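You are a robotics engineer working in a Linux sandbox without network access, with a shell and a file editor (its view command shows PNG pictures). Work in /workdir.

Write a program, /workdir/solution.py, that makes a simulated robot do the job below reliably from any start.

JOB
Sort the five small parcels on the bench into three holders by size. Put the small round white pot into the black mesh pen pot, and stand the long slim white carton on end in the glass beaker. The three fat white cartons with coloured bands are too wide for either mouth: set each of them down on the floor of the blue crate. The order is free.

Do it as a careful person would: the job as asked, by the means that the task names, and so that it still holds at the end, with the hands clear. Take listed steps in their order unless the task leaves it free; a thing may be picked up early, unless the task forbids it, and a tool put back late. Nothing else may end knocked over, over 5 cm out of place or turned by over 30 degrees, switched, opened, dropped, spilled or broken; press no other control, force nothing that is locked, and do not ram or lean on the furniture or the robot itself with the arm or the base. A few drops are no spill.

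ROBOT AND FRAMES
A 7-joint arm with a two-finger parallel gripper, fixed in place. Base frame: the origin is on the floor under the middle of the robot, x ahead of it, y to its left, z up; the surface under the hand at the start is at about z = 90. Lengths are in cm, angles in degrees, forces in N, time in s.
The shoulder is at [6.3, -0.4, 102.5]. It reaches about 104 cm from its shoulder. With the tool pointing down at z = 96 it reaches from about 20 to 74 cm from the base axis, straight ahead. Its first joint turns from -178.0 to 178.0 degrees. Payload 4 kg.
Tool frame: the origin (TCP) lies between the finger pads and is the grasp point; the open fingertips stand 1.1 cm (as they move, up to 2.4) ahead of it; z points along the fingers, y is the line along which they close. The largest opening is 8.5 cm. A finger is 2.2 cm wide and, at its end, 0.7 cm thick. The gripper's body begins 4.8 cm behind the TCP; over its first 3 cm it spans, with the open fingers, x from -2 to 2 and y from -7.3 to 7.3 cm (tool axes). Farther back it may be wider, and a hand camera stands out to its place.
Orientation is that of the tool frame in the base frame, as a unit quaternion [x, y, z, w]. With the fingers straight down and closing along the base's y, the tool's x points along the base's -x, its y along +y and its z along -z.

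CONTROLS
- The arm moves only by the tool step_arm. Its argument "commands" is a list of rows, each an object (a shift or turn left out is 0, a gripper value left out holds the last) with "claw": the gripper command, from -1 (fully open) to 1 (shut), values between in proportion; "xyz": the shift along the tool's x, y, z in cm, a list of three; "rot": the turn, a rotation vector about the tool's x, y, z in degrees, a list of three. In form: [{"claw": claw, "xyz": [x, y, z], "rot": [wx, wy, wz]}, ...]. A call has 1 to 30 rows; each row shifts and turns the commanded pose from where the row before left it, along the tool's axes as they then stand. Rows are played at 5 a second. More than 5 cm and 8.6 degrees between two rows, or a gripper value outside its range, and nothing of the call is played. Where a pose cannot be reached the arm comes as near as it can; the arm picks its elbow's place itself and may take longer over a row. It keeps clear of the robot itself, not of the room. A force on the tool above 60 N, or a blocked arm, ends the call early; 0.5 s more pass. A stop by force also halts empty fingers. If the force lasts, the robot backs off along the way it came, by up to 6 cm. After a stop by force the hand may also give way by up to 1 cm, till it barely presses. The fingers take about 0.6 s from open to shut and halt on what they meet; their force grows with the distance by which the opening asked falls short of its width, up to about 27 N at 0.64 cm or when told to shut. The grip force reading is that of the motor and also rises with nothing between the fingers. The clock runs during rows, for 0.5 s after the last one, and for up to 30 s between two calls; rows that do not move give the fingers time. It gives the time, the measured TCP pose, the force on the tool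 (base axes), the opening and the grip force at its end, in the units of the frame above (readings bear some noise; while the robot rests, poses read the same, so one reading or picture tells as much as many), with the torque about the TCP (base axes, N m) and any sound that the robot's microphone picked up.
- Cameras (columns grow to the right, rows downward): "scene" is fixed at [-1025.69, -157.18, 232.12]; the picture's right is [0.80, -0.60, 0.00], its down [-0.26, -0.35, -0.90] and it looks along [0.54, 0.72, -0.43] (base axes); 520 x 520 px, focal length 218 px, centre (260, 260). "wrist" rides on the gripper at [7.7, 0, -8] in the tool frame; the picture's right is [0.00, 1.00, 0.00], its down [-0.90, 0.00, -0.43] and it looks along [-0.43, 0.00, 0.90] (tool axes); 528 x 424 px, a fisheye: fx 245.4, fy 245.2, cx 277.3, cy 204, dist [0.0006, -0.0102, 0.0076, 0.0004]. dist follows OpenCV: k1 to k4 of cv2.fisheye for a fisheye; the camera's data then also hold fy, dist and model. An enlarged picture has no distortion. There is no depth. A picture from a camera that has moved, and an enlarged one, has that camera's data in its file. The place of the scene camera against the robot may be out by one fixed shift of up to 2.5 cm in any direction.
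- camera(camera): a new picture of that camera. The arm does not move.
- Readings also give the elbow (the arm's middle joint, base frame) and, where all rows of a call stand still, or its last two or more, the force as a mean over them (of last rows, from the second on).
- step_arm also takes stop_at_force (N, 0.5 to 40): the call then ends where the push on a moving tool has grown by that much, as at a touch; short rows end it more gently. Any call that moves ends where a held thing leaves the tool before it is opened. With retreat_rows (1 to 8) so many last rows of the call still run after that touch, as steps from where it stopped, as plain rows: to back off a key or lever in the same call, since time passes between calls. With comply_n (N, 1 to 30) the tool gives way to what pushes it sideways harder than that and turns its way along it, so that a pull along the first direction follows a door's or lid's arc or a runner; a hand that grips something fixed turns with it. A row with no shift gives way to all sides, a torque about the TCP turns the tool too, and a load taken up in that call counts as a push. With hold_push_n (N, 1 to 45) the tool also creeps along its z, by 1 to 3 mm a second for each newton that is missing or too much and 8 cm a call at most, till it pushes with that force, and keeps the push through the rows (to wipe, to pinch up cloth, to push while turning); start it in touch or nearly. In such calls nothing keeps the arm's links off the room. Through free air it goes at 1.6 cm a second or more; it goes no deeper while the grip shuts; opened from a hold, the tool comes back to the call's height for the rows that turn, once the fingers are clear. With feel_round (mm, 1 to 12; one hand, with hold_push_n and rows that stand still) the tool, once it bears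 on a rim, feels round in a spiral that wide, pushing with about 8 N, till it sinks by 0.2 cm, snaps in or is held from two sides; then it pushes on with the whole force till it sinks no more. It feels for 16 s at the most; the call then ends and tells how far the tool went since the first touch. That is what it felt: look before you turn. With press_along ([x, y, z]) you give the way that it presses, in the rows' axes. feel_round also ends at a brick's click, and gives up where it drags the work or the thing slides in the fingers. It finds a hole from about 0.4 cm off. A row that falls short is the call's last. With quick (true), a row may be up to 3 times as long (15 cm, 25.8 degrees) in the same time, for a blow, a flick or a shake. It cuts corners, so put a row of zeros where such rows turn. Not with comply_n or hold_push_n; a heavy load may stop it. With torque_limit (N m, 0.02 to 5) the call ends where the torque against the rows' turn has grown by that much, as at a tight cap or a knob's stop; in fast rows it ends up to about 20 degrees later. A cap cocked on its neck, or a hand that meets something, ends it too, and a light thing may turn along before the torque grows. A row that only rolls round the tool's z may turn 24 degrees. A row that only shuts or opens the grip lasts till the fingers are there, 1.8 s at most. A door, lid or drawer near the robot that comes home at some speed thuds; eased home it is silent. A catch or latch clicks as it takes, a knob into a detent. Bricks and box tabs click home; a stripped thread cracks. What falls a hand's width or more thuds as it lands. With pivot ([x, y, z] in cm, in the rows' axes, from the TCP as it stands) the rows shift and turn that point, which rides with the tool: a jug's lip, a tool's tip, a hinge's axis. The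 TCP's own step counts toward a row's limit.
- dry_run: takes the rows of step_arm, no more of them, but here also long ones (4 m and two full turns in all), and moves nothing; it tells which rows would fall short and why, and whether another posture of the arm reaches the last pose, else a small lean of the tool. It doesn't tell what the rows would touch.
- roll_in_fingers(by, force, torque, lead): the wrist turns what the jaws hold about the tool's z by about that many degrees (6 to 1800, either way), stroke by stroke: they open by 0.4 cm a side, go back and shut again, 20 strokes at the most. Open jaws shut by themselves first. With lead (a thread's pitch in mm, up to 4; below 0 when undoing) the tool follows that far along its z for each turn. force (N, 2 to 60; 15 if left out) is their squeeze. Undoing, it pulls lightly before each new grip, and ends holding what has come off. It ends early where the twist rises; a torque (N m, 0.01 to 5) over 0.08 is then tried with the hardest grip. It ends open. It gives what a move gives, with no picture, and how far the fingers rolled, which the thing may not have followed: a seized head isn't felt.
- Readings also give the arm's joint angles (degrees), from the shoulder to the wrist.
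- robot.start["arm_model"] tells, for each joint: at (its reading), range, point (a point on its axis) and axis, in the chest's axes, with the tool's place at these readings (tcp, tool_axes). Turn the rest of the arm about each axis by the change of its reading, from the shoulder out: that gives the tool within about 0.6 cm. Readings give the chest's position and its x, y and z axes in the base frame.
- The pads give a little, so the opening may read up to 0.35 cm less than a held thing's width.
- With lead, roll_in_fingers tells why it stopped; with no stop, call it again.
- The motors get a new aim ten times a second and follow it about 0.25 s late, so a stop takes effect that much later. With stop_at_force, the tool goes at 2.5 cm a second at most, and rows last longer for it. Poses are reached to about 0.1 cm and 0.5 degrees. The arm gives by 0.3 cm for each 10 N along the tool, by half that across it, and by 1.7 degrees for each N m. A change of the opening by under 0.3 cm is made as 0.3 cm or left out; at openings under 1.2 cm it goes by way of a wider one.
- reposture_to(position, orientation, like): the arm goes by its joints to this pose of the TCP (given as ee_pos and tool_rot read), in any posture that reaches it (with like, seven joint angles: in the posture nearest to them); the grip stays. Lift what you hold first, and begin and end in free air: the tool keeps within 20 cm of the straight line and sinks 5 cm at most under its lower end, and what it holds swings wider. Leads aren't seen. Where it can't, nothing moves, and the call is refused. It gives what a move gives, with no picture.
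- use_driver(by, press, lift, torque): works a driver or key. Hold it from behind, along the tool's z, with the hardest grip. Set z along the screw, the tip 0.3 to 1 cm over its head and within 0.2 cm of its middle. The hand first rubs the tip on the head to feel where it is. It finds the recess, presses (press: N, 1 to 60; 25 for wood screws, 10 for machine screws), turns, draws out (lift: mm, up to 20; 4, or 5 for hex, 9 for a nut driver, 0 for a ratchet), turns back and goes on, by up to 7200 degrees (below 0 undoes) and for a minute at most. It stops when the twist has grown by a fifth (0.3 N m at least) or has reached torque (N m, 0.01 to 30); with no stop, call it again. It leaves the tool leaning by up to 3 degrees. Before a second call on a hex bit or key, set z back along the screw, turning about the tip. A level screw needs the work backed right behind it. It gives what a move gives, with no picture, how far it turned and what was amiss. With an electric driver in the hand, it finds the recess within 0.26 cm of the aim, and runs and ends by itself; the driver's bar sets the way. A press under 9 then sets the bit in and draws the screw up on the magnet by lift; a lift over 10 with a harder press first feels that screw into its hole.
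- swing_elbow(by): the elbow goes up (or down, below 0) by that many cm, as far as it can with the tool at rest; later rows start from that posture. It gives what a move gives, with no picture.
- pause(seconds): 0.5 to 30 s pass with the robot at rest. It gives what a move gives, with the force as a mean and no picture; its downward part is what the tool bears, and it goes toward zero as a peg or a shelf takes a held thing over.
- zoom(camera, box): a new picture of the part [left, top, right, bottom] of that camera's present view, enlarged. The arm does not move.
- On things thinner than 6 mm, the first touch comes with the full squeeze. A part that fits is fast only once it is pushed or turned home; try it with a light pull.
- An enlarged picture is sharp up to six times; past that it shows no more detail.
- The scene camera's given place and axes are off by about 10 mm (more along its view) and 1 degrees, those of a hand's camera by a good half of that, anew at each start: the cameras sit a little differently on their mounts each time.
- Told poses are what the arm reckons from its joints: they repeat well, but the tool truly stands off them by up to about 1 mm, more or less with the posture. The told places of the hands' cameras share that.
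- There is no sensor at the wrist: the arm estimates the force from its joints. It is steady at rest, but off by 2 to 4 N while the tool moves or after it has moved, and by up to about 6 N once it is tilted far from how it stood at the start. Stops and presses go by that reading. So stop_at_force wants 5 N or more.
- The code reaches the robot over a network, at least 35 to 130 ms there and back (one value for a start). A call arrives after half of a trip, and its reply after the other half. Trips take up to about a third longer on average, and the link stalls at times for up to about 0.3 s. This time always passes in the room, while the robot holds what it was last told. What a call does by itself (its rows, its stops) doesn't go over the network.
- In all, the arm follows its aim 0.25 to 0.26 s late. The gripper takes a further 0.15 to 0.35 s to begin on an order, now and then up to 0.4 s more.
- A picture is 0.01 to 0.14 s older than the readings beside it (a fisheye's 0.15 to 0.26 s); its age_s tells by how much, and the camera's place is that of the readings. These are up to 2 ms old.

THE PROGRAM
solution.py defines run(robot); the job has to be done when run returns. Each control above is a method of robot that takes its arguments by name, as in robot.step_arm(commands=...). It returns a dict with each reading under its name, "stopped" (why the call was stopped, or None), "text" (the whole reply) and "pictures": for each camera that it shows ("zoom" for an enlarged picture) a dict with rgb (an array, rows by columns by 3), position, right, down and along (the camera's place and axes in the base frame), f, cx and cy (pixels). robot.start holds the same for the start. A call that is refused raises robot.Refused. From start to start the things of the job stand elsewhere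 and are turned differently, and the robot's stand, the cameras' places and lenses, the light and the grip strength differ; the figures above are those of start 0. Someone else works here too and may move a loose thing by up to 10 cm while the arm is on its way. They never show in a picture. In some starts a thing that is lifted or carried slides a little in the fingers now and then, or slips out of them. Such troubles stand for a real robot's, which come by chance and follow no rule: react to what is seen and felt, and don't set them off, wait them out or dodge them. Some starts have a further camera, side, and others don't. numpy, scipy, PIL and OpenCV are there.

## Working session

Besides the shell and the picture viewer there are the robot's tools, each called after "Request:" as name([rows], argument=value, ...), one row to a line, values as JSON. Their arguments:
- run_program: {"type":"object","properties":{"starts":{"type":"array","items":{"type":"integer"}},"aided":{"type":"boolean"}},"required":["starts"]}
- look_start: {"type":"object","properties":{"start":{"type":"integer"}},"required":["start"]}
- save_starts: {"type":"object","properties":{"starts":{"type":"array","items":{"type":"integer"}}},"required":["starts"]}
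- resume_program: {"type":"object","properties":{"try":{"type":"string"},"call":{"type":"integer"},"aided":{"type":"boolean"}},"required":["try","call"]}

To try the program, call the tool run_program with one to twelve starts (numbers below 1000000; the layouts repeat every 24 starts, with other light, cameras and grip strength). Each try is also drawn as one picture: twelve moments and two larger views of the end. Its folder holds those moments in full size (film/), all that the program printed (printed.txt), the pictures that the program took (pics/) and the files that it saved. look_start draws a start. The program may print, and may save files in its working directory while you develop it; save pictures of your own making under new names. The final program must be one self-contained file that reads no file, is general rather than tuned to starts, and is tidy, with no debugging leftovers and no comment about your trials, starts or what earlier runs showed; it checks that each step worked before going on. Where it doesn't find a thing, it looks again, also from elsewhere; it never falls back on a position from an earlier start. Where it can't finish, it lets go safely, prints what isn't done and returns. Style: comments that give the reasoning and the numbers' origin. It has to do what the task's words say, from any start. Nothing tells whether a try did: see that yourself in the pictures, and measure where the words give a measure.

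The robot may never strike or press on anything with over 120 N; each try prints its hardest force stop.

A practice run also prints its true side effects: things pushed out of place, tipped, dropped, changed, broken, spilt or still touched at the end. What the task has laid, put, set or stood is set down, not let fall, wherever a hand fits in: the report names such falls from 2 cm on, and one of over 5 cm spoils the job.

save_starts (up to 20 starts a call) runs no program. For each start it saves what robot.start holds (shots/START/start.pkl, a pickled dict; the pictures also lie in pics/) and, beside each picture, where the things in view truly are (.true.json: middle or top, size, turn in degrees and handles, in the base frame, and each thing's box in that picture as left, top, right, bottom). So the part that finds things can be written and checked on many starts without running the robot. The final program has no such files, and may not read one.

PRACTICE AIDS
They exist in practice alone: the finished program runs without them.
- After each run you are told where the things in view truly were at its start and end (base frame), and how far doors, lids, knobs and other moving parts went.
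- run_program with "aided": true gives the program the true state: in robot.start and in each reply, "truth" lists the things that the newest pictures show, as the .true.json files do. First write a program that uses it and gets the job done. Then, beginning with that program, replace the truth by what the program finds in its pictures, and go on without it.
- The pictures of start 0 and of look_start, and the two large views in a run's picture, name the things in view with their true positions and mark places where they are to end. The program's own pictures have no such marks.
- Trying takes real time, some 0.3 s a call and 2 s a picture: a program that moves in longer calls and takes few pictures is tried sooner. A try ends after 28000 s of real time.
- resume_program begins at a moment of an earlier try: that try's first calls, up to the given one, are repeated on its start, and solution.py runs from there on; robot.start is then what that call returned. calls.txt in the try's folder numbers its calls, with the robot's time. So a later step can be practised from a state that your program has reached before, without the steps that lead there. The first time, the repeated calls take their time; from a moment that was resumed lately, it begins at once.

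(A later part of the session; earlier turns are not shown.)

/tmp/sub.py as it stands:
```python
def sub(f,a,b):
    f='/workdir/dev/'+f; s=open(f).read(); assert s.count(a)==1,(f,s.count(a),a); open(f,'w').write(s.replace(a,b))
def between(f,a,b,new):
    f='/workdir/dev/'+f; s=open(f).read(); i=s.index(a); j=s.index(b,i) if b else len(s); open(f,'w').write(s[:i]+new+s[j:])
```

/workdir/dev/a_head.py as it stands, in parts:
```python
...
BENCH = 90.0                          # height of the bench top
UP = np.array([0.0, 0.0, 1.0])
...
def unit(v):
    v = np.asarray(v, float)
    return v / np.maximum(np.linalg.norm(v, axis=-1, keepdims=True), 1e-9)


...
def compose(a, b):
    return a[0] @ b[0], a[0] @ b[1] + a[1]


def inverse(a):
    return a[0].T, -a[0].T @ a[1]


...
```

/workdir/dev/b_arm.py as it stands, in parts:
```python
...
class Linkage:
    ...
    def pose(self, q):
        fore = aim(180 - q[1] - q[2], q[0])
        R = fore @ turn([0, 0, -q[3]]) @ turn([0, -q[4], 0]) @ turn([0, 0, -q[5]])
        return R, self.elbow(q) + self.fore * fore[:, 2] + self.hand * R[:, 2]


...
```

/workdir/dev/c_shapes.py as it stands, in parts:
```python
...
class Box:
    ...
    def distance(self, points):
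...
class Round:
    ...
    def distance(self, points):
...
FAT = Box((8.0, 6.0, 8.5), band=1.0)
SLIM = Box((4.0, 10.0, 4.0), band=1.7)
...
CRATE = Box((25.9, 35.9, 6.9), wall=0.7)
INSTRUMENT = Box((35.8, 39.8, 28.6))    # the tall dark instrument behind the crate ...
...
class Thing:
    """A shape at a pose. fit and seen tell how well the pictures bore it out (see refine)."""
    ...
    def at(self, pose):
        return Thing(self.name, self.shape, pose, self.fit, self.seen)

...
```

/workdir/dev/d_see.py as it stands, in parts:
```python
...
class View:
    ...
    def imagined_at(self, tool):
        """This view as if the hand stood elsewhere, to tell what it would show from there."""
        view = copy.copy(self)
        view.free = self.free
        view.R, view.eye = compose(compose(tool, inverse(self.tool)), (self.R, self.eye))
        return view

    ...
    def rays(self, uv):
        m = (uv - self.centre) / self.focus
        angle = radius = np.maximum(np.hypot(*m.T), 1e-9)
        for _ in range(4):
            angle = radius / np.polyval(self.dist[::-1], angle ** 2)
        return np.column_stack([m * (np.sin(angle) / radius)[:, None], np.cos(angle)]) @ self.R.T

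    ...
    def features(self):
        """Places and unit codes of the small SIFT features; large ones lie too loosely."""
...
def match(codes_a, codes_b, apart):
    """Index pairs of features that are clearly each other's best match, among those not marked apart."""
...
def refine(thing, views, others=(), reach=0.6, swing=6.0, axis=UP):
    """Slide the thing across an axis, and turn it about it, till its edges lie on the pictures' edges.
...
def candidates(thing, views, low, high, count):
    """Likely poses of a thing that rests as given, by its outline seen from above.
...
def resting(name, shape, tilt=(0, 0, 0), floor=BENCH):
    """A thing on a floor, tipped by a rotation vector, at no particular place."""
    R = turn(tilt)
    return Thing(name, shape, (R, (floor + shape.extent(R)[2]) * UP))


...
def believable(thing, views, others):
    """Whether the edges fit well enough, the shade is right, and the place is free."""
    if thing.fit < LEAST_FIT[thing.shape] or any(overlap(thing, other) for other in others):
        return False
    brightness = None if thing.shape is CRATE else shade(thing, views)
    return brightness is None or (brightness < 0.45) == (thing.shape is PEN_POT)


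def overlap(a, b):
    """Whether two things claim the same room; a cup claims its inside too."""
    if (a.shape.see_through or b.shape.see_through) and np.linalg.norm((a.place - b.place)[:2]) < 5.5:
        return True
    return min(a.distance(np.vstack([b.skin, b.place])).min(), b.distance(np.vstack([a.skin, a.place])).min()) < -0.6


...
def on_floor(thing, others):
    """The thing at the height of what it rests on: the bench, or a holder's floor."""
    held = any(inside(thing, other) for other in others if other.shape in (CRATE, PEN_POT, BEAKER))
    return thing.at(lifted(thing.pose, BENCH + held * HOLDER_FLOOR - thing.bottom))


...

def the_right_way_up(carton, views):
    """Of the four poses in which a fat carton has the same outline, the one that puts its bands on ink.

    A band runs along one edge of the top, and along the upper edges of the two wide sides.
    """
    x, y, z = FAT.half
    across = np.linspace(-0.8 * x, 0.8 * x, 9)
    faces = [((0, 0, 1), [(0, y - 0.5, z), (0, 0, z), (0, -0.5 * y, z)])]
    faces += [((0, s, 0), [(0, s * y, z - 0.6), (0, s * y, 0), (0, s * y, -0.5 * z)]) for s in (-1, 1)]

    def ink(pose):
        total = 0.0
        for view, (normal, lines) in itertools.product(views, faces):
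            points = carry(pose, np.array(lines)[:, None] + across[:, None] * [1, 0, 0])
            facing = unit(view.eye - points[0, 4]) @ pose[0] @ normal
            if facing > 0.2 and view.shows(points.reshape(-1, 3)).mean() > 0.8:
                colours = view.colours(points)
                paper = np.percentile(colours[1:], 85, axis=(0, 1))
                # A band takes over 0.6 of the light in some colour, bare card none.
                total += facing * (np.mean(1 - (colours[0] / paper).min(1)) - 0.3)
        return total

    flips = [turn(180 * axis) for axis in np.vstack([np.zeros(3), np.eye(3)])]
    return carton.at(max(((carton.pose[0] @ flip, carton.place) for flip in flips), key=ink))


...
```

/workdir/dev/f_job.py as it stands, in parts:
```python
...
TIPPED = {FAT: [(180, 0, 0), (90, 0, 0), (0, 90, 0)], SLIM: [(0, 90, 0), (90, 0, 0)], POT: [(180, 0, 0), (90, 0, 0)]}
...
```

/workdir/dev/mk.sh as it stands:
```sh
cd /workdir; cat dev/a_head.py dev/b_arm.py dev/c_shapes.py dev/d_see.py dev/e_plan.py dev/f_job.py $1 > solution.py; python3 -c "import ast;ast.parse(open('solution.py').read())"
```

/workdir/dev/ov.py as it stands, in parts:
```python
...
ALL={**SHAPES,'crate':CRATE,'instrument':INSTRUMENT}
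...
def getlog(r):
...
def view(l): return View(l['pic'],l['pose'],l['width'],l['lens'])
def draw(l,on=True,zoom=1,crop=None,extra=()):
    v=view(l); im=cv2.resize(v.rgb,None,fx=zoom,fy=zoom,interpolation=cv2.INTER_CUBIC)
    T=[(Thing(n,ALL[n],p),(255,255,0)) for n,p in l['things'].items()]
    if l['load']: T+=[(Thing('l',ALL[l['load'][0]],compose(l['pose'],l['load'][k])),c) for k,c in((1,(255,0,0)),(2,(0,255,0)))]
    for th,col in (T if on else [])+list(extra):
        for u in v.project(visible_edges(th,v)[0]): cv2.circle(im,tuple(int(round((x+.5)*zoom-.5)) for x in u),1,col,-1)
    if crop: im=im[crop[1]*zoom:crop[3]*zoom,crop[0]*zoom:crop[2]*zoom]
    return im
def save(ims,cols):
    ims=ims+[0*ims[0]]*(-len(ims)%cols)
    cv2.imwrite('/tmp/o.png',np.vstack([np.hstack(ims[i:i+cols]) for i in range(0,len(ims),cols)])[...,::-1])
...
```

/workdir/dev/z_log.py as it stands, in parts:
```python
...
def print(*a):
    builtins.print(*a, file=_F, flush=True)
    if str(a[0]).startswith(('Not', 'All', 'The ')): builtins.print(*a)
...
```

```bash
cd /workdir && cat > dev/tr.sh <<'E'
for d in "$@"; do echo "== $d"; grep -E "CHOOSE|SABOT|Trying|STATE|ASIDE|gone|The |known False" runs/$d/trace.txt | sed -e 's/ fat carton//g; s/Trying again: the /!/; s/CHOOSE/C/; s/, /,/g' | cut -c1-150; done
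E
sh dev/tr.sh 015_start8 015_start10 015_start11 015_start13
```

```text
== 015_start8
C 0.1s ('first',[0.0,0.0,0.0,3.6,6.0,4.2],0.7,8.4,'holder')
      SABOTAGE 4
!first slipped out.
  STATE 11s [('syri',[41.8,2.7,94.0],90)]
C 0.1s ('second',[0.0,0.0,0.0,3.6,6.0,4.2],0.7,8.4,'holder')
C 0.1s ('third',[0.0,0.0,0.0,3.6,6.0,4.2],0.8,8.4,'holder')
C 0.0s ('first',[45.0,0.0,-1.0,3.0,6.0,4.2],4.0,8.4,'holder')
      SABOTAGE 5
!first slipped out.
  STATE 13s []
C 0.0s ('first',[0.0,0.0,0.0,3.6,6.0,4.2],0.8,8.4,'holder')
      SABOTAGE 4
!first slipped out.
  STATE 11s [('syri',[41.8,3.4,94.0],90)]
C 0.2s ('first',[45.0,180.0,-1.3,3.0,6.0,4.0],3.6,8.4,'bench')
      SABOTAGE 0
!first slipped out.
  STATE 11s [('syri',[39.2,5.7,94.0],90)]
C 0.1s ('first',[45.0,0.0,-1.0,3.0,6.0,4.2],3.7,8.4,'holder')
      SABOTAGE 4
!first slipped out.
  STATE 10s [('syri',[45.8,-9.7,94.0],90)]
C 0.1s ('first',[45.0,0.0,-1.0,3.0,6.0,4.2],3.7,8.4,'holder')
C 0.9s ('pot',[40.0,0.0,0.5,0.6429336293448066,3.5,2.6],10.7,5.9,'holder')
C 0.1s ('slim carton',[55.0,180.0,0.5,1.6,4.0,5.0],9.1,6.4,'holder')
C 0.0s None
C 0.0s None
== 015_start10
C 0.2s ('third',[0.0,0.0,0.0,3.6,6.0,4.2],0.6,8.4,'holder')
      SABOTAGE 4
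!third slipped out.
   gone second
The third cannot be found.
The second cannot be found.
  STATE 124s [('syri',[44.5,9.0,102.2],51)]
C 0.0s ('first',[0.0,0.0,0.0,3.6,6.0,4.2],0.7,8.4,'holder')
C 1.1s ('pot',[30.0,0.0,0.5,0.7999999999999999,3.5,2.6],8.8,5.9,'holder')
!pot slipped out.
  STATE 11s [('syri',[65.0,15.9,93.0],90)]
C 0.3s ('slim carton',[45.0,0.0,0.5,1.6,4.0,5.0],7.2,6.4,'holder')
!beaker is not where it was.
C 0.0s None
C 0.1s ('second',[0.0,0.0,0.0,3.6,6.0,4.2],0.9,8.4,'holder')
      SABOTAGE 16
!second slipped out.
  STATE 11s [('tube',[77.7,-17.8,95.4],90),('syri',[65.0,15.9,93.0],90)]
C 0.4s ('second',[0.0,0.0,0.0,3.6,8.0,4.2],6.8,8.5,'bench')
C 0.1s ('second',[0.0,0.0,0.0,3.6,6.0,4.2],0.9,8.4,'holder')
      SABOTAGE 15
!second slipped out.
  STATE 70s [('tube',[77.7,-17.8,95.4],90),('lens',[44.1,29.3,94.5],90),('syri',[65.0,15.9,93.0],90)]
C 0.4s ('second',[0.0,0.0,0.0,3.6,8.0,3.0],6.7,8.5,'bench')
   gone second
!second is not where it was.
  STATE 100s [('tube',[77.7,-17.8,95.4],90),('lens',[44.1,29.3,94.5],90),('syri',[65.0,15.9,93.0],90)]
C 1.3s ('DRAG','second',array([-5.  , 8.66, 0.  ]))
!second is not where it was.
C 1.1s ('DRAG','second',array([ -0.,-10.,  0.]))
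   gone crate
  STATE 31s [('tube',[77.7,-17.8,95.4],90),('lens',[44.9,26.1,94.5],90),('syri',[65.0,15.9,93.0],90)]
C 0.0s ('second',[0.0,0.0,0.0,3.6,6.0,4.3],0.6,8.4,'holder')
C 0.1s ('third',[45.0,180.0,-0.0,3.0,8.0,4.2],5.8,8.5,'holder')
!third slipped out.
  STATE 14s [('tube',[77.7,-17.8,95.4],90),('lens',[44.9,26.1,94.5],90),('syri',[63.6,10.4,93.0],90)]
C 0.1s ('third',[45.0,180.0,-0.0,3.0,8.0,4.2],6.0,8.5,'holder')
      SABOTAGE 4
!arm was stopped on its way.
   load like -0.08 known False motion [-0.03 -0.06 -1.5 ] err [-3.76  3.82 11.57] tilt 61 [0,90,96]
  PUT ASIDE False 1
      SABOTAGE 4
!arm was stopped on its way.
   load like -0.01 known False motion [-0.03 -0.06 -1.5 ] err [  9.63 -13.35   6.1 ] tilt 83 [0,90,96]
  PUT ASIDE False 2
   load like -0.03 known False motion [-0.03 -0.06 -1.5 ] err [ 11.84 -20.37   4.73] tilt 90 [0,90,96]
  PUT ASIDE False 2
   load like 0.06 known False motion [-0.03 -0.06 -1.5 ] err [ 11.9  -23.41   4.64] tilt 90 [0,90,96]
  PUT ASIDE False 2
The third cannot be found.
  STATE 104s [('tube',[77.7,-17.8,95.4],90),('lens',[44.6,26.2,94.5],90),('syri',[53.1,23.4,100.8],96)]
C 0.0s None
C 0.0s None
== 015_start11
C 0.1s ('third',[0.0,0.0,0.0,3.6,6.0,4.2],0.6,8.4,'holder')
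C 0.1s ('second',[0.0,0.0,0.0,3.6,6.0,4.2],0.8,8.4,'holder')
!second slipped out.
  STATE 12s [('lens',[44.8,32.2,93.5],90)]
C 1.5s ('DRAG','second',array([3.5 ,6.06,0.  ]))
  STATE 12s [('lens',[47.7,37.3,93.5],90)]
C 0.2s ('second',[0.0,0.0,0.0,3.6,8.0,3.0],6.6,8.5,'bench')
      SABOTAGE 8
!arm was stopped on its way.
   load like 0.02 known False motion [0.   0.03 0.  ] err [ 2.68 -9.94 12.21] tilt 90 [0,90,0]
  PUT ASIDE False 1
   load like 0.24 known False motion [0.   0.03 0.  ] err [ -9.02 -10.68  11.35] tilt 90 [0,90,0]
  PUT ASIDE False 1
  STATE 12s [('lens',[46.5,16.6,94.0],90)]
C 0.0s ('first',[0.0,0.0,0.0,3.6,6.0,4.2],0.9,8.4,'holder')
      SABOTAGE 6
!first slipped out.
  STATE 11s [('seal',[61.8,12.3,93.0],90),('lens',[46.4,16.6,94.0],90)]
C 0.1s ('first',[45.0,0.0,-0.0,3.0,8.0,4.2],6.1,8.5,'holder')
C 1.0s ('pot',[40.0,0.0,0.5,0.6429336293448066,3.5,2.6],10.7,5.9,'holder')
      SABOTAGE 0
!pot slipped out.
  STATE 9s [('lens',[46.4,16.6,94.0],90)]
C 0.9s ('pot',[40.0,0.0,0.5,0.6429336293448066,3.5,2.6],10.7,5.9,'holder')
C 0.4s ('slim carton',[45.0,0.0,0.5,1.6,4.0,5.0],7.1,6.4,'holder')
C 1.0s ('DRAG','second',array([-1.75,-3.03, 0.  ]))
  STATE 12s [('tube',[76.3,3.1,95.4],90),('lens',[44.9,13.9,94.0],90)]
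C 0.1s ('second',[0.0,0.0,0.0,3.6,6.0,4.0],0.8,8.4,'bench')
C 0.0s ('second',[45.0,180.0,-1.0,3.0,6.0,4.2],3.9,8.4,'holder')
      SABOTAGE 3
!second slipped out.
  STATE 10s [('tube',[76.3,3.1,95.4],90),('lens',[61.3,13.8,93.0],90)]
C 0.6s ('second',[12.0,0.0,0.4,3.4336706473457927,8.0,3.0],7.6,8.5,'bench')
C 0.1s ('second',[45.0,180.0,-0.0,3.0,8.0,4.2],5.9,8.5,'holder')
!second slipped out.
  STATE 11s [('tube',[76.3,3.1,95.4],90),('lens',[49.9,12.1,93.0],90)]
C 0.2s ('second',[12.0,0.0,0.4,3.4336706473457927,8.0,3.0],7.2,8.5,'bench')
!second slipped out.
  STATE 11s [('tube',[76.3,3.1,95.4],90),('lens',[49.9,12.1,93.0],90)]
C 0.3s ('second',[12.0,0.0,0.4,3.4336706473457927,8.0,3.0],7.2,8.5,'bench')
C 0.1s ('second',[45.0,0.0,-0.0,3.0,8.0,4.2],8.0,8.5,'holder')
      SABOTAGE 6
!arm was stopped on its way.
   load like 0.03 known False motion [0.   0.09 2.25] err [ 8.63  5.73 16.97] tilt 71 [0,90,0]
  PUT ASIDE False 1
   load like -0.05 known False motion [0.   0.09 2.25] err [-1.32 -1.6  11.46] tilt 90 [0,90,0]
  PUT ASIDE False 1
  STATE 11s [('tube',[76.3,3.1,95.4],90),('lens',[48.3,7.6,94.0],90)]
C 0.0s ('second',[45.0,0.0,-1.0,3.0,6.0,4.2],4.2,8.4,'holder')
Trying again: there is no room for the fingers at the second.
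C 0.0s ('second',[55.0,180.0,-1.0,3.0,6.0,4.2],4.5,8.4,'holder')
C 0.0s None
C 0.0s None
== 015_start13
C 0.1s ('second',[0.0,0.0,0.0,3.6,6.0,4.2],0.7,8.4,'holder')
C 0.0s ('first',[0.0,0.0,0.0,3.6,6.0,4.2],0.8,8.4,'holder')
      SABOTAGE 9
!first slipped out.
  STATE 12s [('lens',[46.5,20.0,93.0],90)]
C 0.1s ('third',[0.0,0.0,0.0,3.6,6.0,4.2],0.9,8.4,'holder')
C 0.2s ('first',[45.0,0.0,-0.0,3.0,8.0,4.2],6.3,8.5,'holder')
   load like 0.53 known False motion [ 0.99  0.89 26.25] err [ 0.08  0.02 -0.05] tilt 0 [0,2,0]
Trying again: there is no way to put the first down.
   load like 0.53 known False motion [ 0.99  0.89 26.25] err [ 0.08  0.02 -0.15] tilt 0 [0,2,0]
Trying again: there is no way to put the first down.
   load like 0.53 known False motion [ 0.99  0.89 26.25] err [ 0.08  0.02 -0.15] tilt 0 [0,2,0]
Trying again: there is no way to put the first down.
   load like 0.53 known False motion [ 0.99  0.89 26.25] err [ 0.09  0.02 -0.15] tilt 0 [0,2,0]
Trying again: there is no way to put the first down.
   load like 0.53 known False motion [ 0.99  0.89 26.25] err [ 0.09  0.02 -0.14] tilt 0 [0,2,0]
Trying again: there is no way to put the first down.
   load like 0.53 known False motion [ 0.99  0.89 26.25] err [ 0.09  0.02 -0.14] tilt 0 [0,2,0]
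Trying again: there is no way to put the first down.
   load like 0.53 known False motion [ 0.99  0.89 26.25] err [ 0.09  0.02 -0.14] tilt 0 [0,2,0]
Trying again: there is no way to put the first down.
   load like 0.53 known False motion [ 0.99  0.89 26.25] err [ 0.09  0.02 -0.14] tilt 0 [0,2,0]
Trying again: there is no way to put the first down.
   load like 0.53 known False motion [ 0.99  0.89 26.25] err [ 0.09  0.02 -0.14] tilt 0 [0,2,0]
Trying again: there is no way to put the first down.
   load like 0.53 known False motion [ 0.99  0.89 26.25] err [ 0.08  0.02 -0.14] tilt 0 [0,2,0]
Trying again: there is no way to put the first down.
   load like 0.53 known False motion [ 0.99  0.89 26.25] err [ 0.08  0.02 -0.14] tilt 0 [0,2,0]
Trying again: there is no way to put the first down.
   load like 0.53 known False motion [ 0.99  0.89 26.25] err [ 0.09  0.02 -0.14] tilt 0 [0,2,0]
Trying again: there is no way to put the first down.
   load like 0.53 known False motion [ 0.99  0.89 26.25] err [ 0.09  0.02 -0.15] tilt 0 [0,2,0]
Trying again: there is no way to put the first down.
   load like 0.54 known False motion [ 0.99  0.89 26.25] err [ 0.08  0.02 -0.14] tilt 0 [0,2,0]
Trying again: there is no way to put the first down.
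   load like 0.54 known False motion [ 0.99  0.89 26.25] err [ 0.08  0.02 -0.14] tilt 0 [0,2,0]
Trying again: there is no way to put the first down.
   load like 0.54 known False motion [ 0.99  0.89 26.25] err [ 0.08  0.02 -0.14] tilt 0 [0,2,0]
Trying again: there is no way to put the first down.
   load like 0.54 known False motion [ 0.99  0.89 26.25] err [ 0.08  0.02 -0.14] tilt 0 [0,2,0]
Trying again: there is no way to put the first down.
   load like 0.54 known False motion [ 0.99  0.89 26.25] err [ 0.09  0.02 -0.14] tilt 0 [0,2,0]
Trying again: there is no way to put the first down.
   load like 0.54 known False motion [ 0.99  0.89 26.25] err [ 0.09  0.02 -0.14] tilt 0 [0,2,0]
Trying again: there is no way to put the first down.
   load like 0.54 known False motion [ 0.99  0.89 26.25] err [ 0.09  0.02 -0.14] tilt 0 [0,2,0]
Trying again: there is no way to put the first down.
   load like 0.54 known False motion [ 0.99  0.89 26.25] err [ 0.09  0.02 -0.14] tilt 0 [0,2,0]
Trying again: there is no way to put the first down.
   load like 0.54 known False motion [ 0.99  0.89 26.25] err [ 0.09  0.02 -0.14] tilt 0 [0,2,0]
Trying again: there is no way to put the first down.
   load like 0.54 known False motion [ 0.99  0.89 26.25] err [ 0.09  0.02 -0.14] tilt 0 [0,2,0]
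Trying again: there is no way to put the first down.
   load like 0.54 known False motion [ 0.99  0.89 26.25] err [ 0.09  0.02 -0.14] tilt 0 [0,2,0]
Trying again: there is no way to put the first down.
   load like 0.54 known False motion [ 0.99  0.89 26.25] err [ 0.09  0.02 -0.14] tilt 0 [0,2,0]
Trying again: there is no way to put the first down.
   load like 0.54 known False motion [ 0.99  0.89 26.25] err [ 0.09  0.02 -0.05] tilt 0 [0,2,0]
Trying again: there is no way to put the first down.
   load like 0.54 known False motion [ 0.99  0.89 26.25] err [ 0.09  0.02 -0.14] tilt 0 [0,2,0]
Trying again: there is no way to put the first down.
   load like 0.54 known False motion [ 0.99  0.89 26.25] err [ 0.08  0.02 -0.14] tilt 0 [0,2,0]
Trying again: there is no way to put the first down.
   load like 0.54 known False motion [ 0.99  0.89 26.25] err [ 0.09  0.02 -0.14] tilt 0 [0,2,0]
Trying again: there is no way to put the first down.
   load like 0.54 known False motion [ 0.99  0.89 26.25] err [ 0.09  0.02 -0.04] tilt 0 [0,2,0]
Trying again: there is no way to put the first down.
   load like 0.54 known False motion [ 0.99  0.89 26.25] err [ 0.09  0.02 -0.14] tilt 0 [0,2,0]
Trying again: there is no way to put the first down.
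   load like 0.54 known False motion [ 0.99  0.89 26.25] err [ 0.08  0.02 -0.04] tilt 0 [0,2,0]
Trying again: there is no way to put the first down.
   load like 0.54 known False motion [ 0.99  0.89 26.25] err [ 0.09  0.02 -0.04] tilt 0 [0,2,0]
Trying again: there is no way to put the first down.
   load like 0.54 known False motion [ 0.99  0.89 26.25] err [ 0.09  0.02 -0.04] tilt 0 [0,2,0]
Trying again: there is no way to put the first down.
   load like 0.54 known False motion [ 0.99  0.89 26.25] err [ 0.08  0.02 -0.04] tilt 0 [0,2,0]
Trying again: there is no way to put the first down.
   load like 0.55 known False motion [ 0.99  0.89 26.25] err [ 0.08  0.02 -0.04] tilt 0 [0,2,0]
Trying again: there is no way to put the first down.
   load like 0.54 known False motion [ 0.99  0.89 26.25] err [ 0.09  0.02 -0.04] tilt 0 [0,2,0]
Trying again: there is no way to put the first down.
   load like 0.54 known False motion [ 0.99  0.89 26.25] err [ 0.08  0.02 -0.04] tilt 0 [0,2,0]
Trying again: there is no way to put the first down.
   load like 0.54 known False motion [ 0.99  0.89 26.25] err [ 0.09  0.02 -0.04] tilt 0 [0,2,0]
Trying again: there is no way to put the first down.
  PUT ASIDE True 39
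  PUT ASIDE True 39
!first slipped out.
  STATE 11s [('lens',[46.1,14.1,93.0],90)]
C 1.0s ('pot',[30.0,0.0,0.5,0.7999999999999999,3.5,2.6],8.8,5.9,'holder')
C 0.2s ('first',[0.0,0.0,0.0,3.6,8.0,3.0],6.5,8.5,'bench')
C 0.1s ('first',[55.0,180.0,-0.0,3.0,8.0,4.2],7.5,8.5,'holder')
      SABOTAGE 21
!arm was stopped on its way.
   load like 0.03 known False motion [0. 0. 0.] err [-0.81  5.95 17.02] tilt 17 [0,90,0]
  PUT ASIDE False 1
   load like -0.03 known False motion [0. 0. 0.] err [ 17.22 -21.13  10.74] tilt 90 [0,90,0]
  PUT ASIDE False 1
  STATE 39s [('lens',[43.7,57.2,94.5],90)]
C 0.0s ('first',[55.0,180.0,-1.0,3.0,6.0,4.2],4.1,8.4,'holder')
  PUT ASIDE True 0
      SABOTAGE 6
!first slipped out.
  STATE 11s [('lens',[54.2,42.9,94.7],180)]
C 0.1s ('first',[12.0,0.0,0.4,3.4336706473457927,6.0,4.2],1.1,8.4,'bench')
!first slipped out.
  STATE 10s [('lens',[54.4,43.0,94.7],180)]
C 0.0s ('first',[55.0,180.0,-1.2,3.0,6.0,4.0],6.3,7.0,'bench')
      SABOTAGE 14
!first slipped out.
  STATE 12s [('lens',[44.5,14.5,94.2],180)]
C 0.1s ('first',[45.0,180.0,-1.2,3.0,6.0,4.0],3.6,8.4,'bench')
!slim carton is not where it was.
C 0.1s ('first',[45.0,180.0,-1.2,3.0,6.0,4.0],3.6,8.4,'bench')
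      SABOTAGE 4
!first slipped out.
  STATE 13s [('lens',[56.6,19.8,93.0],90)]
C 0.2s ('first',[0.0,0.0,0.0,3.6,8.0,3.0],6.8,8.5,'bench')
Trying again: there is no room for the fingers at the first.
C 0.2s ('first',[12.0,0.0,0.4,3.4336706473457927,8.0,3.0],7.8,8.5,'bench')
C 0.1s ('first',[55.0,0.0,-0.0,3.0,8.0,4.2],6.8,8.5,'holder')
C 0.3s ('slim carton',[0.0,0.0,0.0,2.6,4.0,2.0],0.8,6.4,'bench')
C 0.3s ('slim carton',[55.0,180.0,0.5,1.6,4.0,5.0],8.8,6.4,'holder')
   load like 0.08 known False motion [0. 0. 0.] err [1.78 0.01 4.24] tilt 0 [61]
  PUT ASIDE False 0
!slim carton slipped out.
```

```bash
cd /workdir && cat > dev/tr.sh <<'E'
for d in "$@"; do echo "== $d"; grep -E "CHOOSE|SABOT|Trying|STATE|ASIDE|gone|The |known False" runs/$d/trace.txt | sed -E -e 's/ fat carton//g; s/Trying again: (the )?/!/; s/CHOOSE/C/; s/, /,/g; s/(\.[0-9])[0-9]{3,}/\1/g; s/\.0([],])/\1/g; s/^ +//; s/,?\(.tube.,\[[-0-9.,]*,95.4\],[0-9]*\)//' | cut -c1-130 | awk '!(seen[substr($0,1,22)]++>3 && /^(load|!there)/)' | tr '\n' '|' | sed 's/|C /\nC /g'; echo; done
E
awk '/SABOTAGE 15/{f=1} f' runs/015_start10/trace.txt | grep -E "second|look|CHOOSE|crate" | cut -c1-130 | head -34 | grep -v "^  look" ; awk '/SABOTAGE 15/{f=1} f' runs/015_start10/trace.txt | grep "^  look" | head -3 | cut -c1-60
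```

```text
Trying again: the second fat carton slipped out.
   crate: [43.06 36.73 93.45] fit 0.72 seen 2.6 err [ 0.06  0.33 -0.05] up [0. 0. 1.]
   crate: [42.63 36.76 93.45] fit 0.74 seen 4.0 err [-0.37  0.36 -0.05] up [0. 0. 1.]
  chart 9.2s [('instrument', array([ 82.24,  45.01, 105.5 ]), np.float64(0.69), array([0.34, 0.01, 0.5 ])), ('crate', array([42.63
   crate: [43.24 36.31 93.45] fit 0.79 seen 3.8 err [ 0.24 -0.09 -0.05] up [0. 0. 1.]
   second fat carton: [34.18 23.51 93.5 ] fit 0.46 seen 2.1 err [-9.92 -5.79 -1.  ] up [ 0. -1.  0.]
  chart 8.4s [('instrument', array([ 82.18,  45.23, 105.5 ]), np.float64(0.74), array([0.28, 0.23, 0.5 ])), ('crate', array([43.24
CHOOSE 0.4s ('second fat carton', [0.0, 0.0, 0.0, 3.6, 8.0, 3.0], 6.7, 8.5, 'bench')
   gone second fat carton
   crate: [43.09 35.82 93.45] fit 0.75 seen 0.4 err [ 0.09 -0.58 -0.05] up [0. 0. 1.]
Trying again: the second fat carton is not where it was.
   crate: [43.09 35.8  93.45] fit 0.73 seen 2.7 err [ 0.09 -0.6  -0.05] up [0. 0. 1.]
  look 81 t=482 at [ 37.68  35.22 112.54] j [ 26.   5. -24. 
  look 82 t=485 at [ 55.    36.47 112.6 ] j [ 26.  24. -18. 
  look 83 t=488 at [ 49.08  19.71 112.61] j [ 11.   5. -14. 
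```

```bash
cd /workdir && export OMP_NUM_THREADS=1 OPENBLAS_NUM_THREADS=1 && awk '/SABOTAGE 4/{f=1} f' runs/015_start10/trace.txt | grep "^  look" | head -1 | cut -c1-60; python3 - <<'E'
exec(open('/workdir/dev/ov.py').read().split("if __name__")[0])
a=getlog('015_start10')
i0=[i for i,l in enumerate(a) if not l['load'] and l['truth'].get('syringe filter box',{}).get('tilt')==51][0]; print(i0)
save([draw(a[i],False) for i in (81,82,83,i0,i0+1,i0+2)],3)
E
```

```text
  look 12 t=74 at [ 39.19  23.63 112.54] j [ 16.  -4. -16. 1
12
```

View /tmp/o.png

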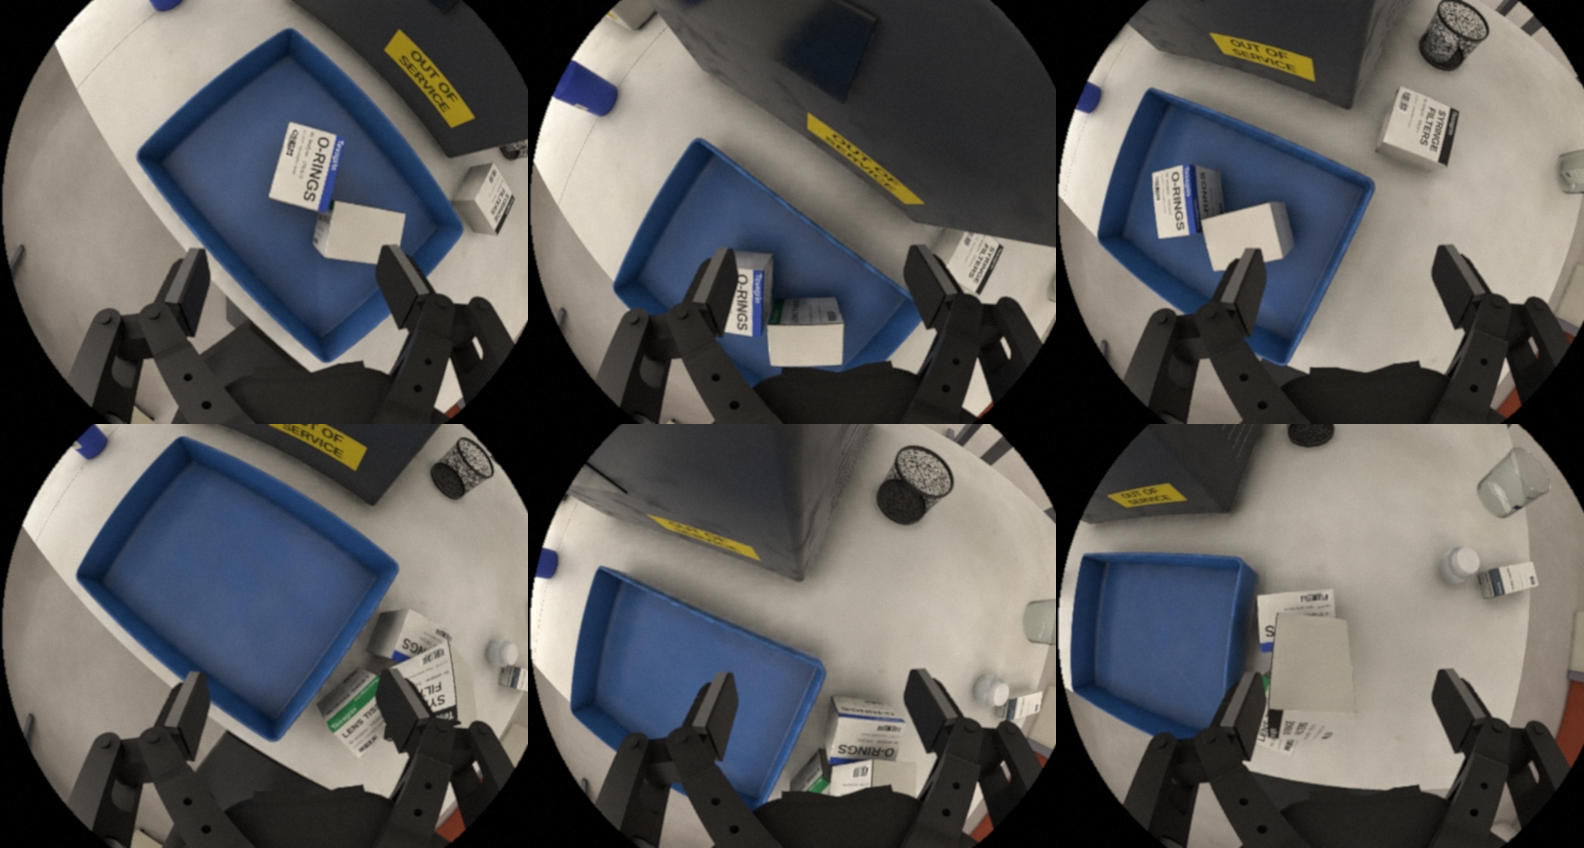

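```bash
cd /workdir && export OMP_NUM_THREADS=1 OPENBLAS_NUM_THREADS=1 && python3 - <<'E'
exec(open('/workdir/dev/ov.py').read().split("if __name__")[0])
a=getlog('015_start10')
V=[view(a[i]) for i in (81,82,83)]
others=[Thing(n,ALL[n],p) for n,p in a[84]['things'].items()]
print([(t.name,t.place) for t in others]); print([(k,v['centre']) for k,v in a[83]['truth'].items() if 'box' in k])
p=np.array([44,30,0])
for tilt in [(0,0,0)]+TIPPED[FAT]:
    C=candidates(resting('x',FAT,tilt),V,p-22,p+22,10)
    for c in C[:4]:
        r=refine(on_floor(c,others),V,others,reach=.45,swing=4)
        print(tilt,c.place,[o.name for o in others if overlap(c,o)],'%.2f'%r.fit,believable(r,V,others))
E
```

```text
[('instrument', array([ 82.29,  45.48, 105.5 ])), ('crate', array([43.06, 36.73, 93.45])), ('pen pot', array([82.78, 16.32, 94.9 ])), ('beaker', array([ 77.01, -17.96,  95.5 ])), ('first fat carton', array([44.31, 29.19, 94.75])), ('third fat carton', array([64.95, 15.87, 93.  ]))]
[('tube cap box', [77.7, -17.8, 95.4]), ('sealing ring box', [44.0, 38.8, 94.7]), ('lens tissue box', [44.1, 29.3, 94.5]), ('syringe filter box', [65.0, 15.9, 93.0])]
(0, 0, 0) [44.   39.   94.25] ['crate'] 1.00 False
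(0, 0, 0) [44.4  29.   94.25] ['first fat carton'] 0.62 False
(0, 0, 0) [25.8  26.8  94.25] [] 0.33 False
(0, 0, 0) [64.   17.4  94.25] ['third fat carton'] 0.40 False
(180, 0, 0) [44.4  29.   94.25] ['first fat carton'] 0.66 False
(180, 0, 0) [44.   39.   94.25] ['crate'] 0.96 False
(180, 0, 0) [48.8  33.   94.25] [] 0.31 False
(180, 0, 0) [24.8  26.8  94.25] [] 0.27 False
(90, 0, 0) [43.8 40.6 93. ] ['crate'] 0.49 False
(90, 0, 0) [43.2 29.2 93. ] ['first fat carton'] 0.41 False
(90, 0, 0) [65. 16. 93.] ['third fat carton'] 0.75 False
(90, 0, 0) [60.2 34.  93. ] [] 0.25 False
(0, 90, 0) [43.8 39.6 94. ] ['crate'] 0.63 False
(0, 90, 0) [44.  29.4 94. ] ['first fat carton'] 1.03 False
(0, 90, 0) [48.8 33.  94. ] [] 0.35 False
(0, 90, 0) [25.4 26.4 94. ] [] 0.32 False
```

```bash
cd /workdir && python3 - <<'E'
exec(open('/tmp/sub.py').read())
f='d_see.py'
sub(f,'''    return min(a.distance(np.vstack([b.skin, b.place])).min(), b.distance(np.vstack([a.skin, a.place])).min()) < -0.6
''','''    return any(one.distance(two.skin if two.shape is CRATE else np.vstack([two.skin, two.place])).min() < -0.6
               for one, two in ((a, b), (b, a)))
''')
sub(f,'''def the_right_way_up(''','''def printed_points(views):
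    """Places in the room of the features that two views share."""
    points = [np.zeros((0, 3))]
    for a, b in itertools.combinations(views, 2):
        base, rays_a, rays_b = b.eye - a.eye, a.rays(a.features[0]), b.rays(b.features[0])
        if np.linalg.norm(base) > 5:
            # Only features whose rays meet, to within two pixels, may match.
            i, j = match(a.features[1], b.features[1], a.focus[0] * np.abs(unit(np.cross(base, rays_a)) @ rays_b.T) > 2)
            across = np.cross(rays_a[i], rays_b[j])
            depths = (np.cross(base, rays_b[j]) * across).sum(1) / np.maximum((across ** 2).sum(1), 1e-9)
            points.append(a.eye + rays_a[i] * depths[:, None])
    return np.concatenate(points)


def patches(points, count):
    """The planes (middle, upward normal) of some flat patches, each no larger than a carton's face."""
    random = np.random.default_rng(0)
    for _ in range(count):
        if len(points) < 6:
            return
        a, b, c = points[random.integers(len(points), size=(3, 3000))]
        normals, offsets = np.cross(b - a, c - a), points - (a + b + c)[:, None] / 3
        on = (np.abs(np.einsum("tpc,tc->tp", offsets, unit(normals))) < 0.15) & (np.linalg.norm(offsets, axis=2) < 5)
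        on = on[np.argmax(on.sum(1) * (np.linalg.norm(normals, axis=1) > 1))]
        if on.sum() >= 5:
            normal = np.linalg.svd(points[on] - points[on].mean(0))[2][2]
            yield points[on].mean(0), normal
        points = points[~on]


def settle(thing, views, others):
    """Refine a pose in all six ways, by turns about each of the thing's axes."""
    for reach, swing in ((0.6, 8), (0.3, 4), (0.15, 2)):
        for axis in (2, 1, 0):
            thing = refine(thing, views, others, reach, swing, thing.pose[0][:, axis])
    return thing


def search_askew(kinds, views, others, low, high):
    """As search, for a carton that leans on something or lies on it.

    Its print gives the plane of a face. With the whole scene turned till that plane is level,
    the carton can be sought by its outline as if it rested flat.
    """
    points = printed_points(views)
    points = points[(points[:, :2] > low[:2]).all(1) & (points[:, :2] < high[:2]).all(1) & (np.abs(points[:, 2] - BENCH - 11) < 10)]
    for other in others:
        points = points[other.distance(points) > (1.5 if other.shape is INSTRUMENT else 0.5)]
    found = []
    for middle, normal in patches(points, 3):
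        normal = normal * np.sign(sum(unit(view.eye - middle) @ normal for view in views))
        R = Rotation.align_vectors(UP, normal)[0].as_matrix()
        for kind in kinds:
            level = R, kind.top * UP - R @ middle
            for c in candidates(kind, [view.imagined_at(compose(level, view.tool)) for view in views], (-12, -12), (12, 12), 3):
                if np.hypot(*c.place[:2]) < 5:
                    found.append(refine(c.at(compose(inverse(level), c.pose)), views, others, 0.45, 4, normal))
    found = [settle(c, views, others) for c in sorted(found, key=lambda c: -c.fit)[:4]]
    return sorted((c for c in found if c.bottom > BENCH - 0.5 and believable(c, views, others)), key=lambda c: -c.fit)


def the_right_way_up(''')
E
cat > dev/t_askew.py <<'E'
exec(open('/workdir/dev/ov.py').read().split("if __name__")[0])
import time
a=getlog(sys.argv[1]); name=sys.argv[2]; idx=list(map(int,sys.argv[3:]))
V=[view(a[i]) for i in idx]
tr=[v for k,v in a[idx[-1]]['truth'].items() if k.startswith(name)][0]; print(tr)
p=np.array(tr['centre'])
others=[t for t in (Thing(n,ALL[n],q) for n,q in a[idx[0]]['things'].items()) if np.linalg.norm(t.place-p)>3]
P=printed_points(V); P=P[np.linalg.norm(P-p,axis=1)<7]; print(len(P),'points near'); print([(m,n) for m,n in patches(P,3)])
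t0=time.time(); sh=SLIM if name=='tube' else FAT
F=search_askew([resting('x',sh,t) for t in [(0,0,0),(90,0,0)]],V,others,p-22,p+22); print('%.1fs'%(time.time()-t0))
for c in F: print('%.2f %.1f'%(c.fit,c.seen),c.place-p,c.pose[0][2],np.degrees(np.arccos(the_right_way_up(c,V).pose[0][2,2])))
save([draw(a[i],False,1,None,[(c,(255,0,0)) for c in F[:1]]) for i in idx[:3]],3)
E
export OMP_NUM_THREADS=1 OPENBLAS_NUM_THREADS=1; python3 dev/t_askew.py 015_start10 syri 12 13 14;  python3 dev/t_askew.py 015_start10 syri 12 13 14 15 16 17 18 19 20; grep -A3 "^  look" runs/015_start10/trace.txt | awk '/PUT ASIDE/{f=1} f' | grep "^  look" | sed -n 3,9p | cut -c1-60
```

```text
{'name': 'syringe filter box', 'centre': [44.5, 9.0, 102.2], 'size': [8.0, 6.0, 8.5], 'yaw': -12.0, 'tilt': 51, 'foot_top_z': [95.8, 108.5]}
1 points near
[]
0.0s
{'name': 'syringe filter box', 'centre': [44.5, 9.0, 102.2], 'size': [8.0, 6.0, 8.5], 'yaw': -12.0, 'tilt': 51, 'foot_top_z': [95.8, 108.5]}
38 points near
[(array([ 40.78,   8.4 , 104.17]), array([ 0.77,  0.14, -0.62])), (array([ 46.26,  11.67, 104.62]), array([ 0.18, -0.98, -0.07]))]
5.6s
0.61 5.7 [ 0.   -0.08 -0.16] [0.74 0.22 0.63] 50.783693609397616
  look 148 t=844 at [ 65.17  -2.13 106.33] j [-26.  55. -13.
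  look 149 t=862 at [ 58.1    8.97 112.54] j [19. 11. 12. 85
  look 150 t=865 at [ 72.68  -0.74 112.57] j [  8.  32.  18.
  look 151 t=868 at [ 57.8  -10.45 112.47] j [ 5. 12. 21. 84
  look 152 t=874 at [ 32.96   0.1  126.96] j [ 16. -19.   8.
  look 153 t=877 at [ 29.02  25.97 127.98] j [ 32. -12. -11.
  look 154 t=882 at [ 47.94  12.07 126.98] j [18. -2. -0. 75
```

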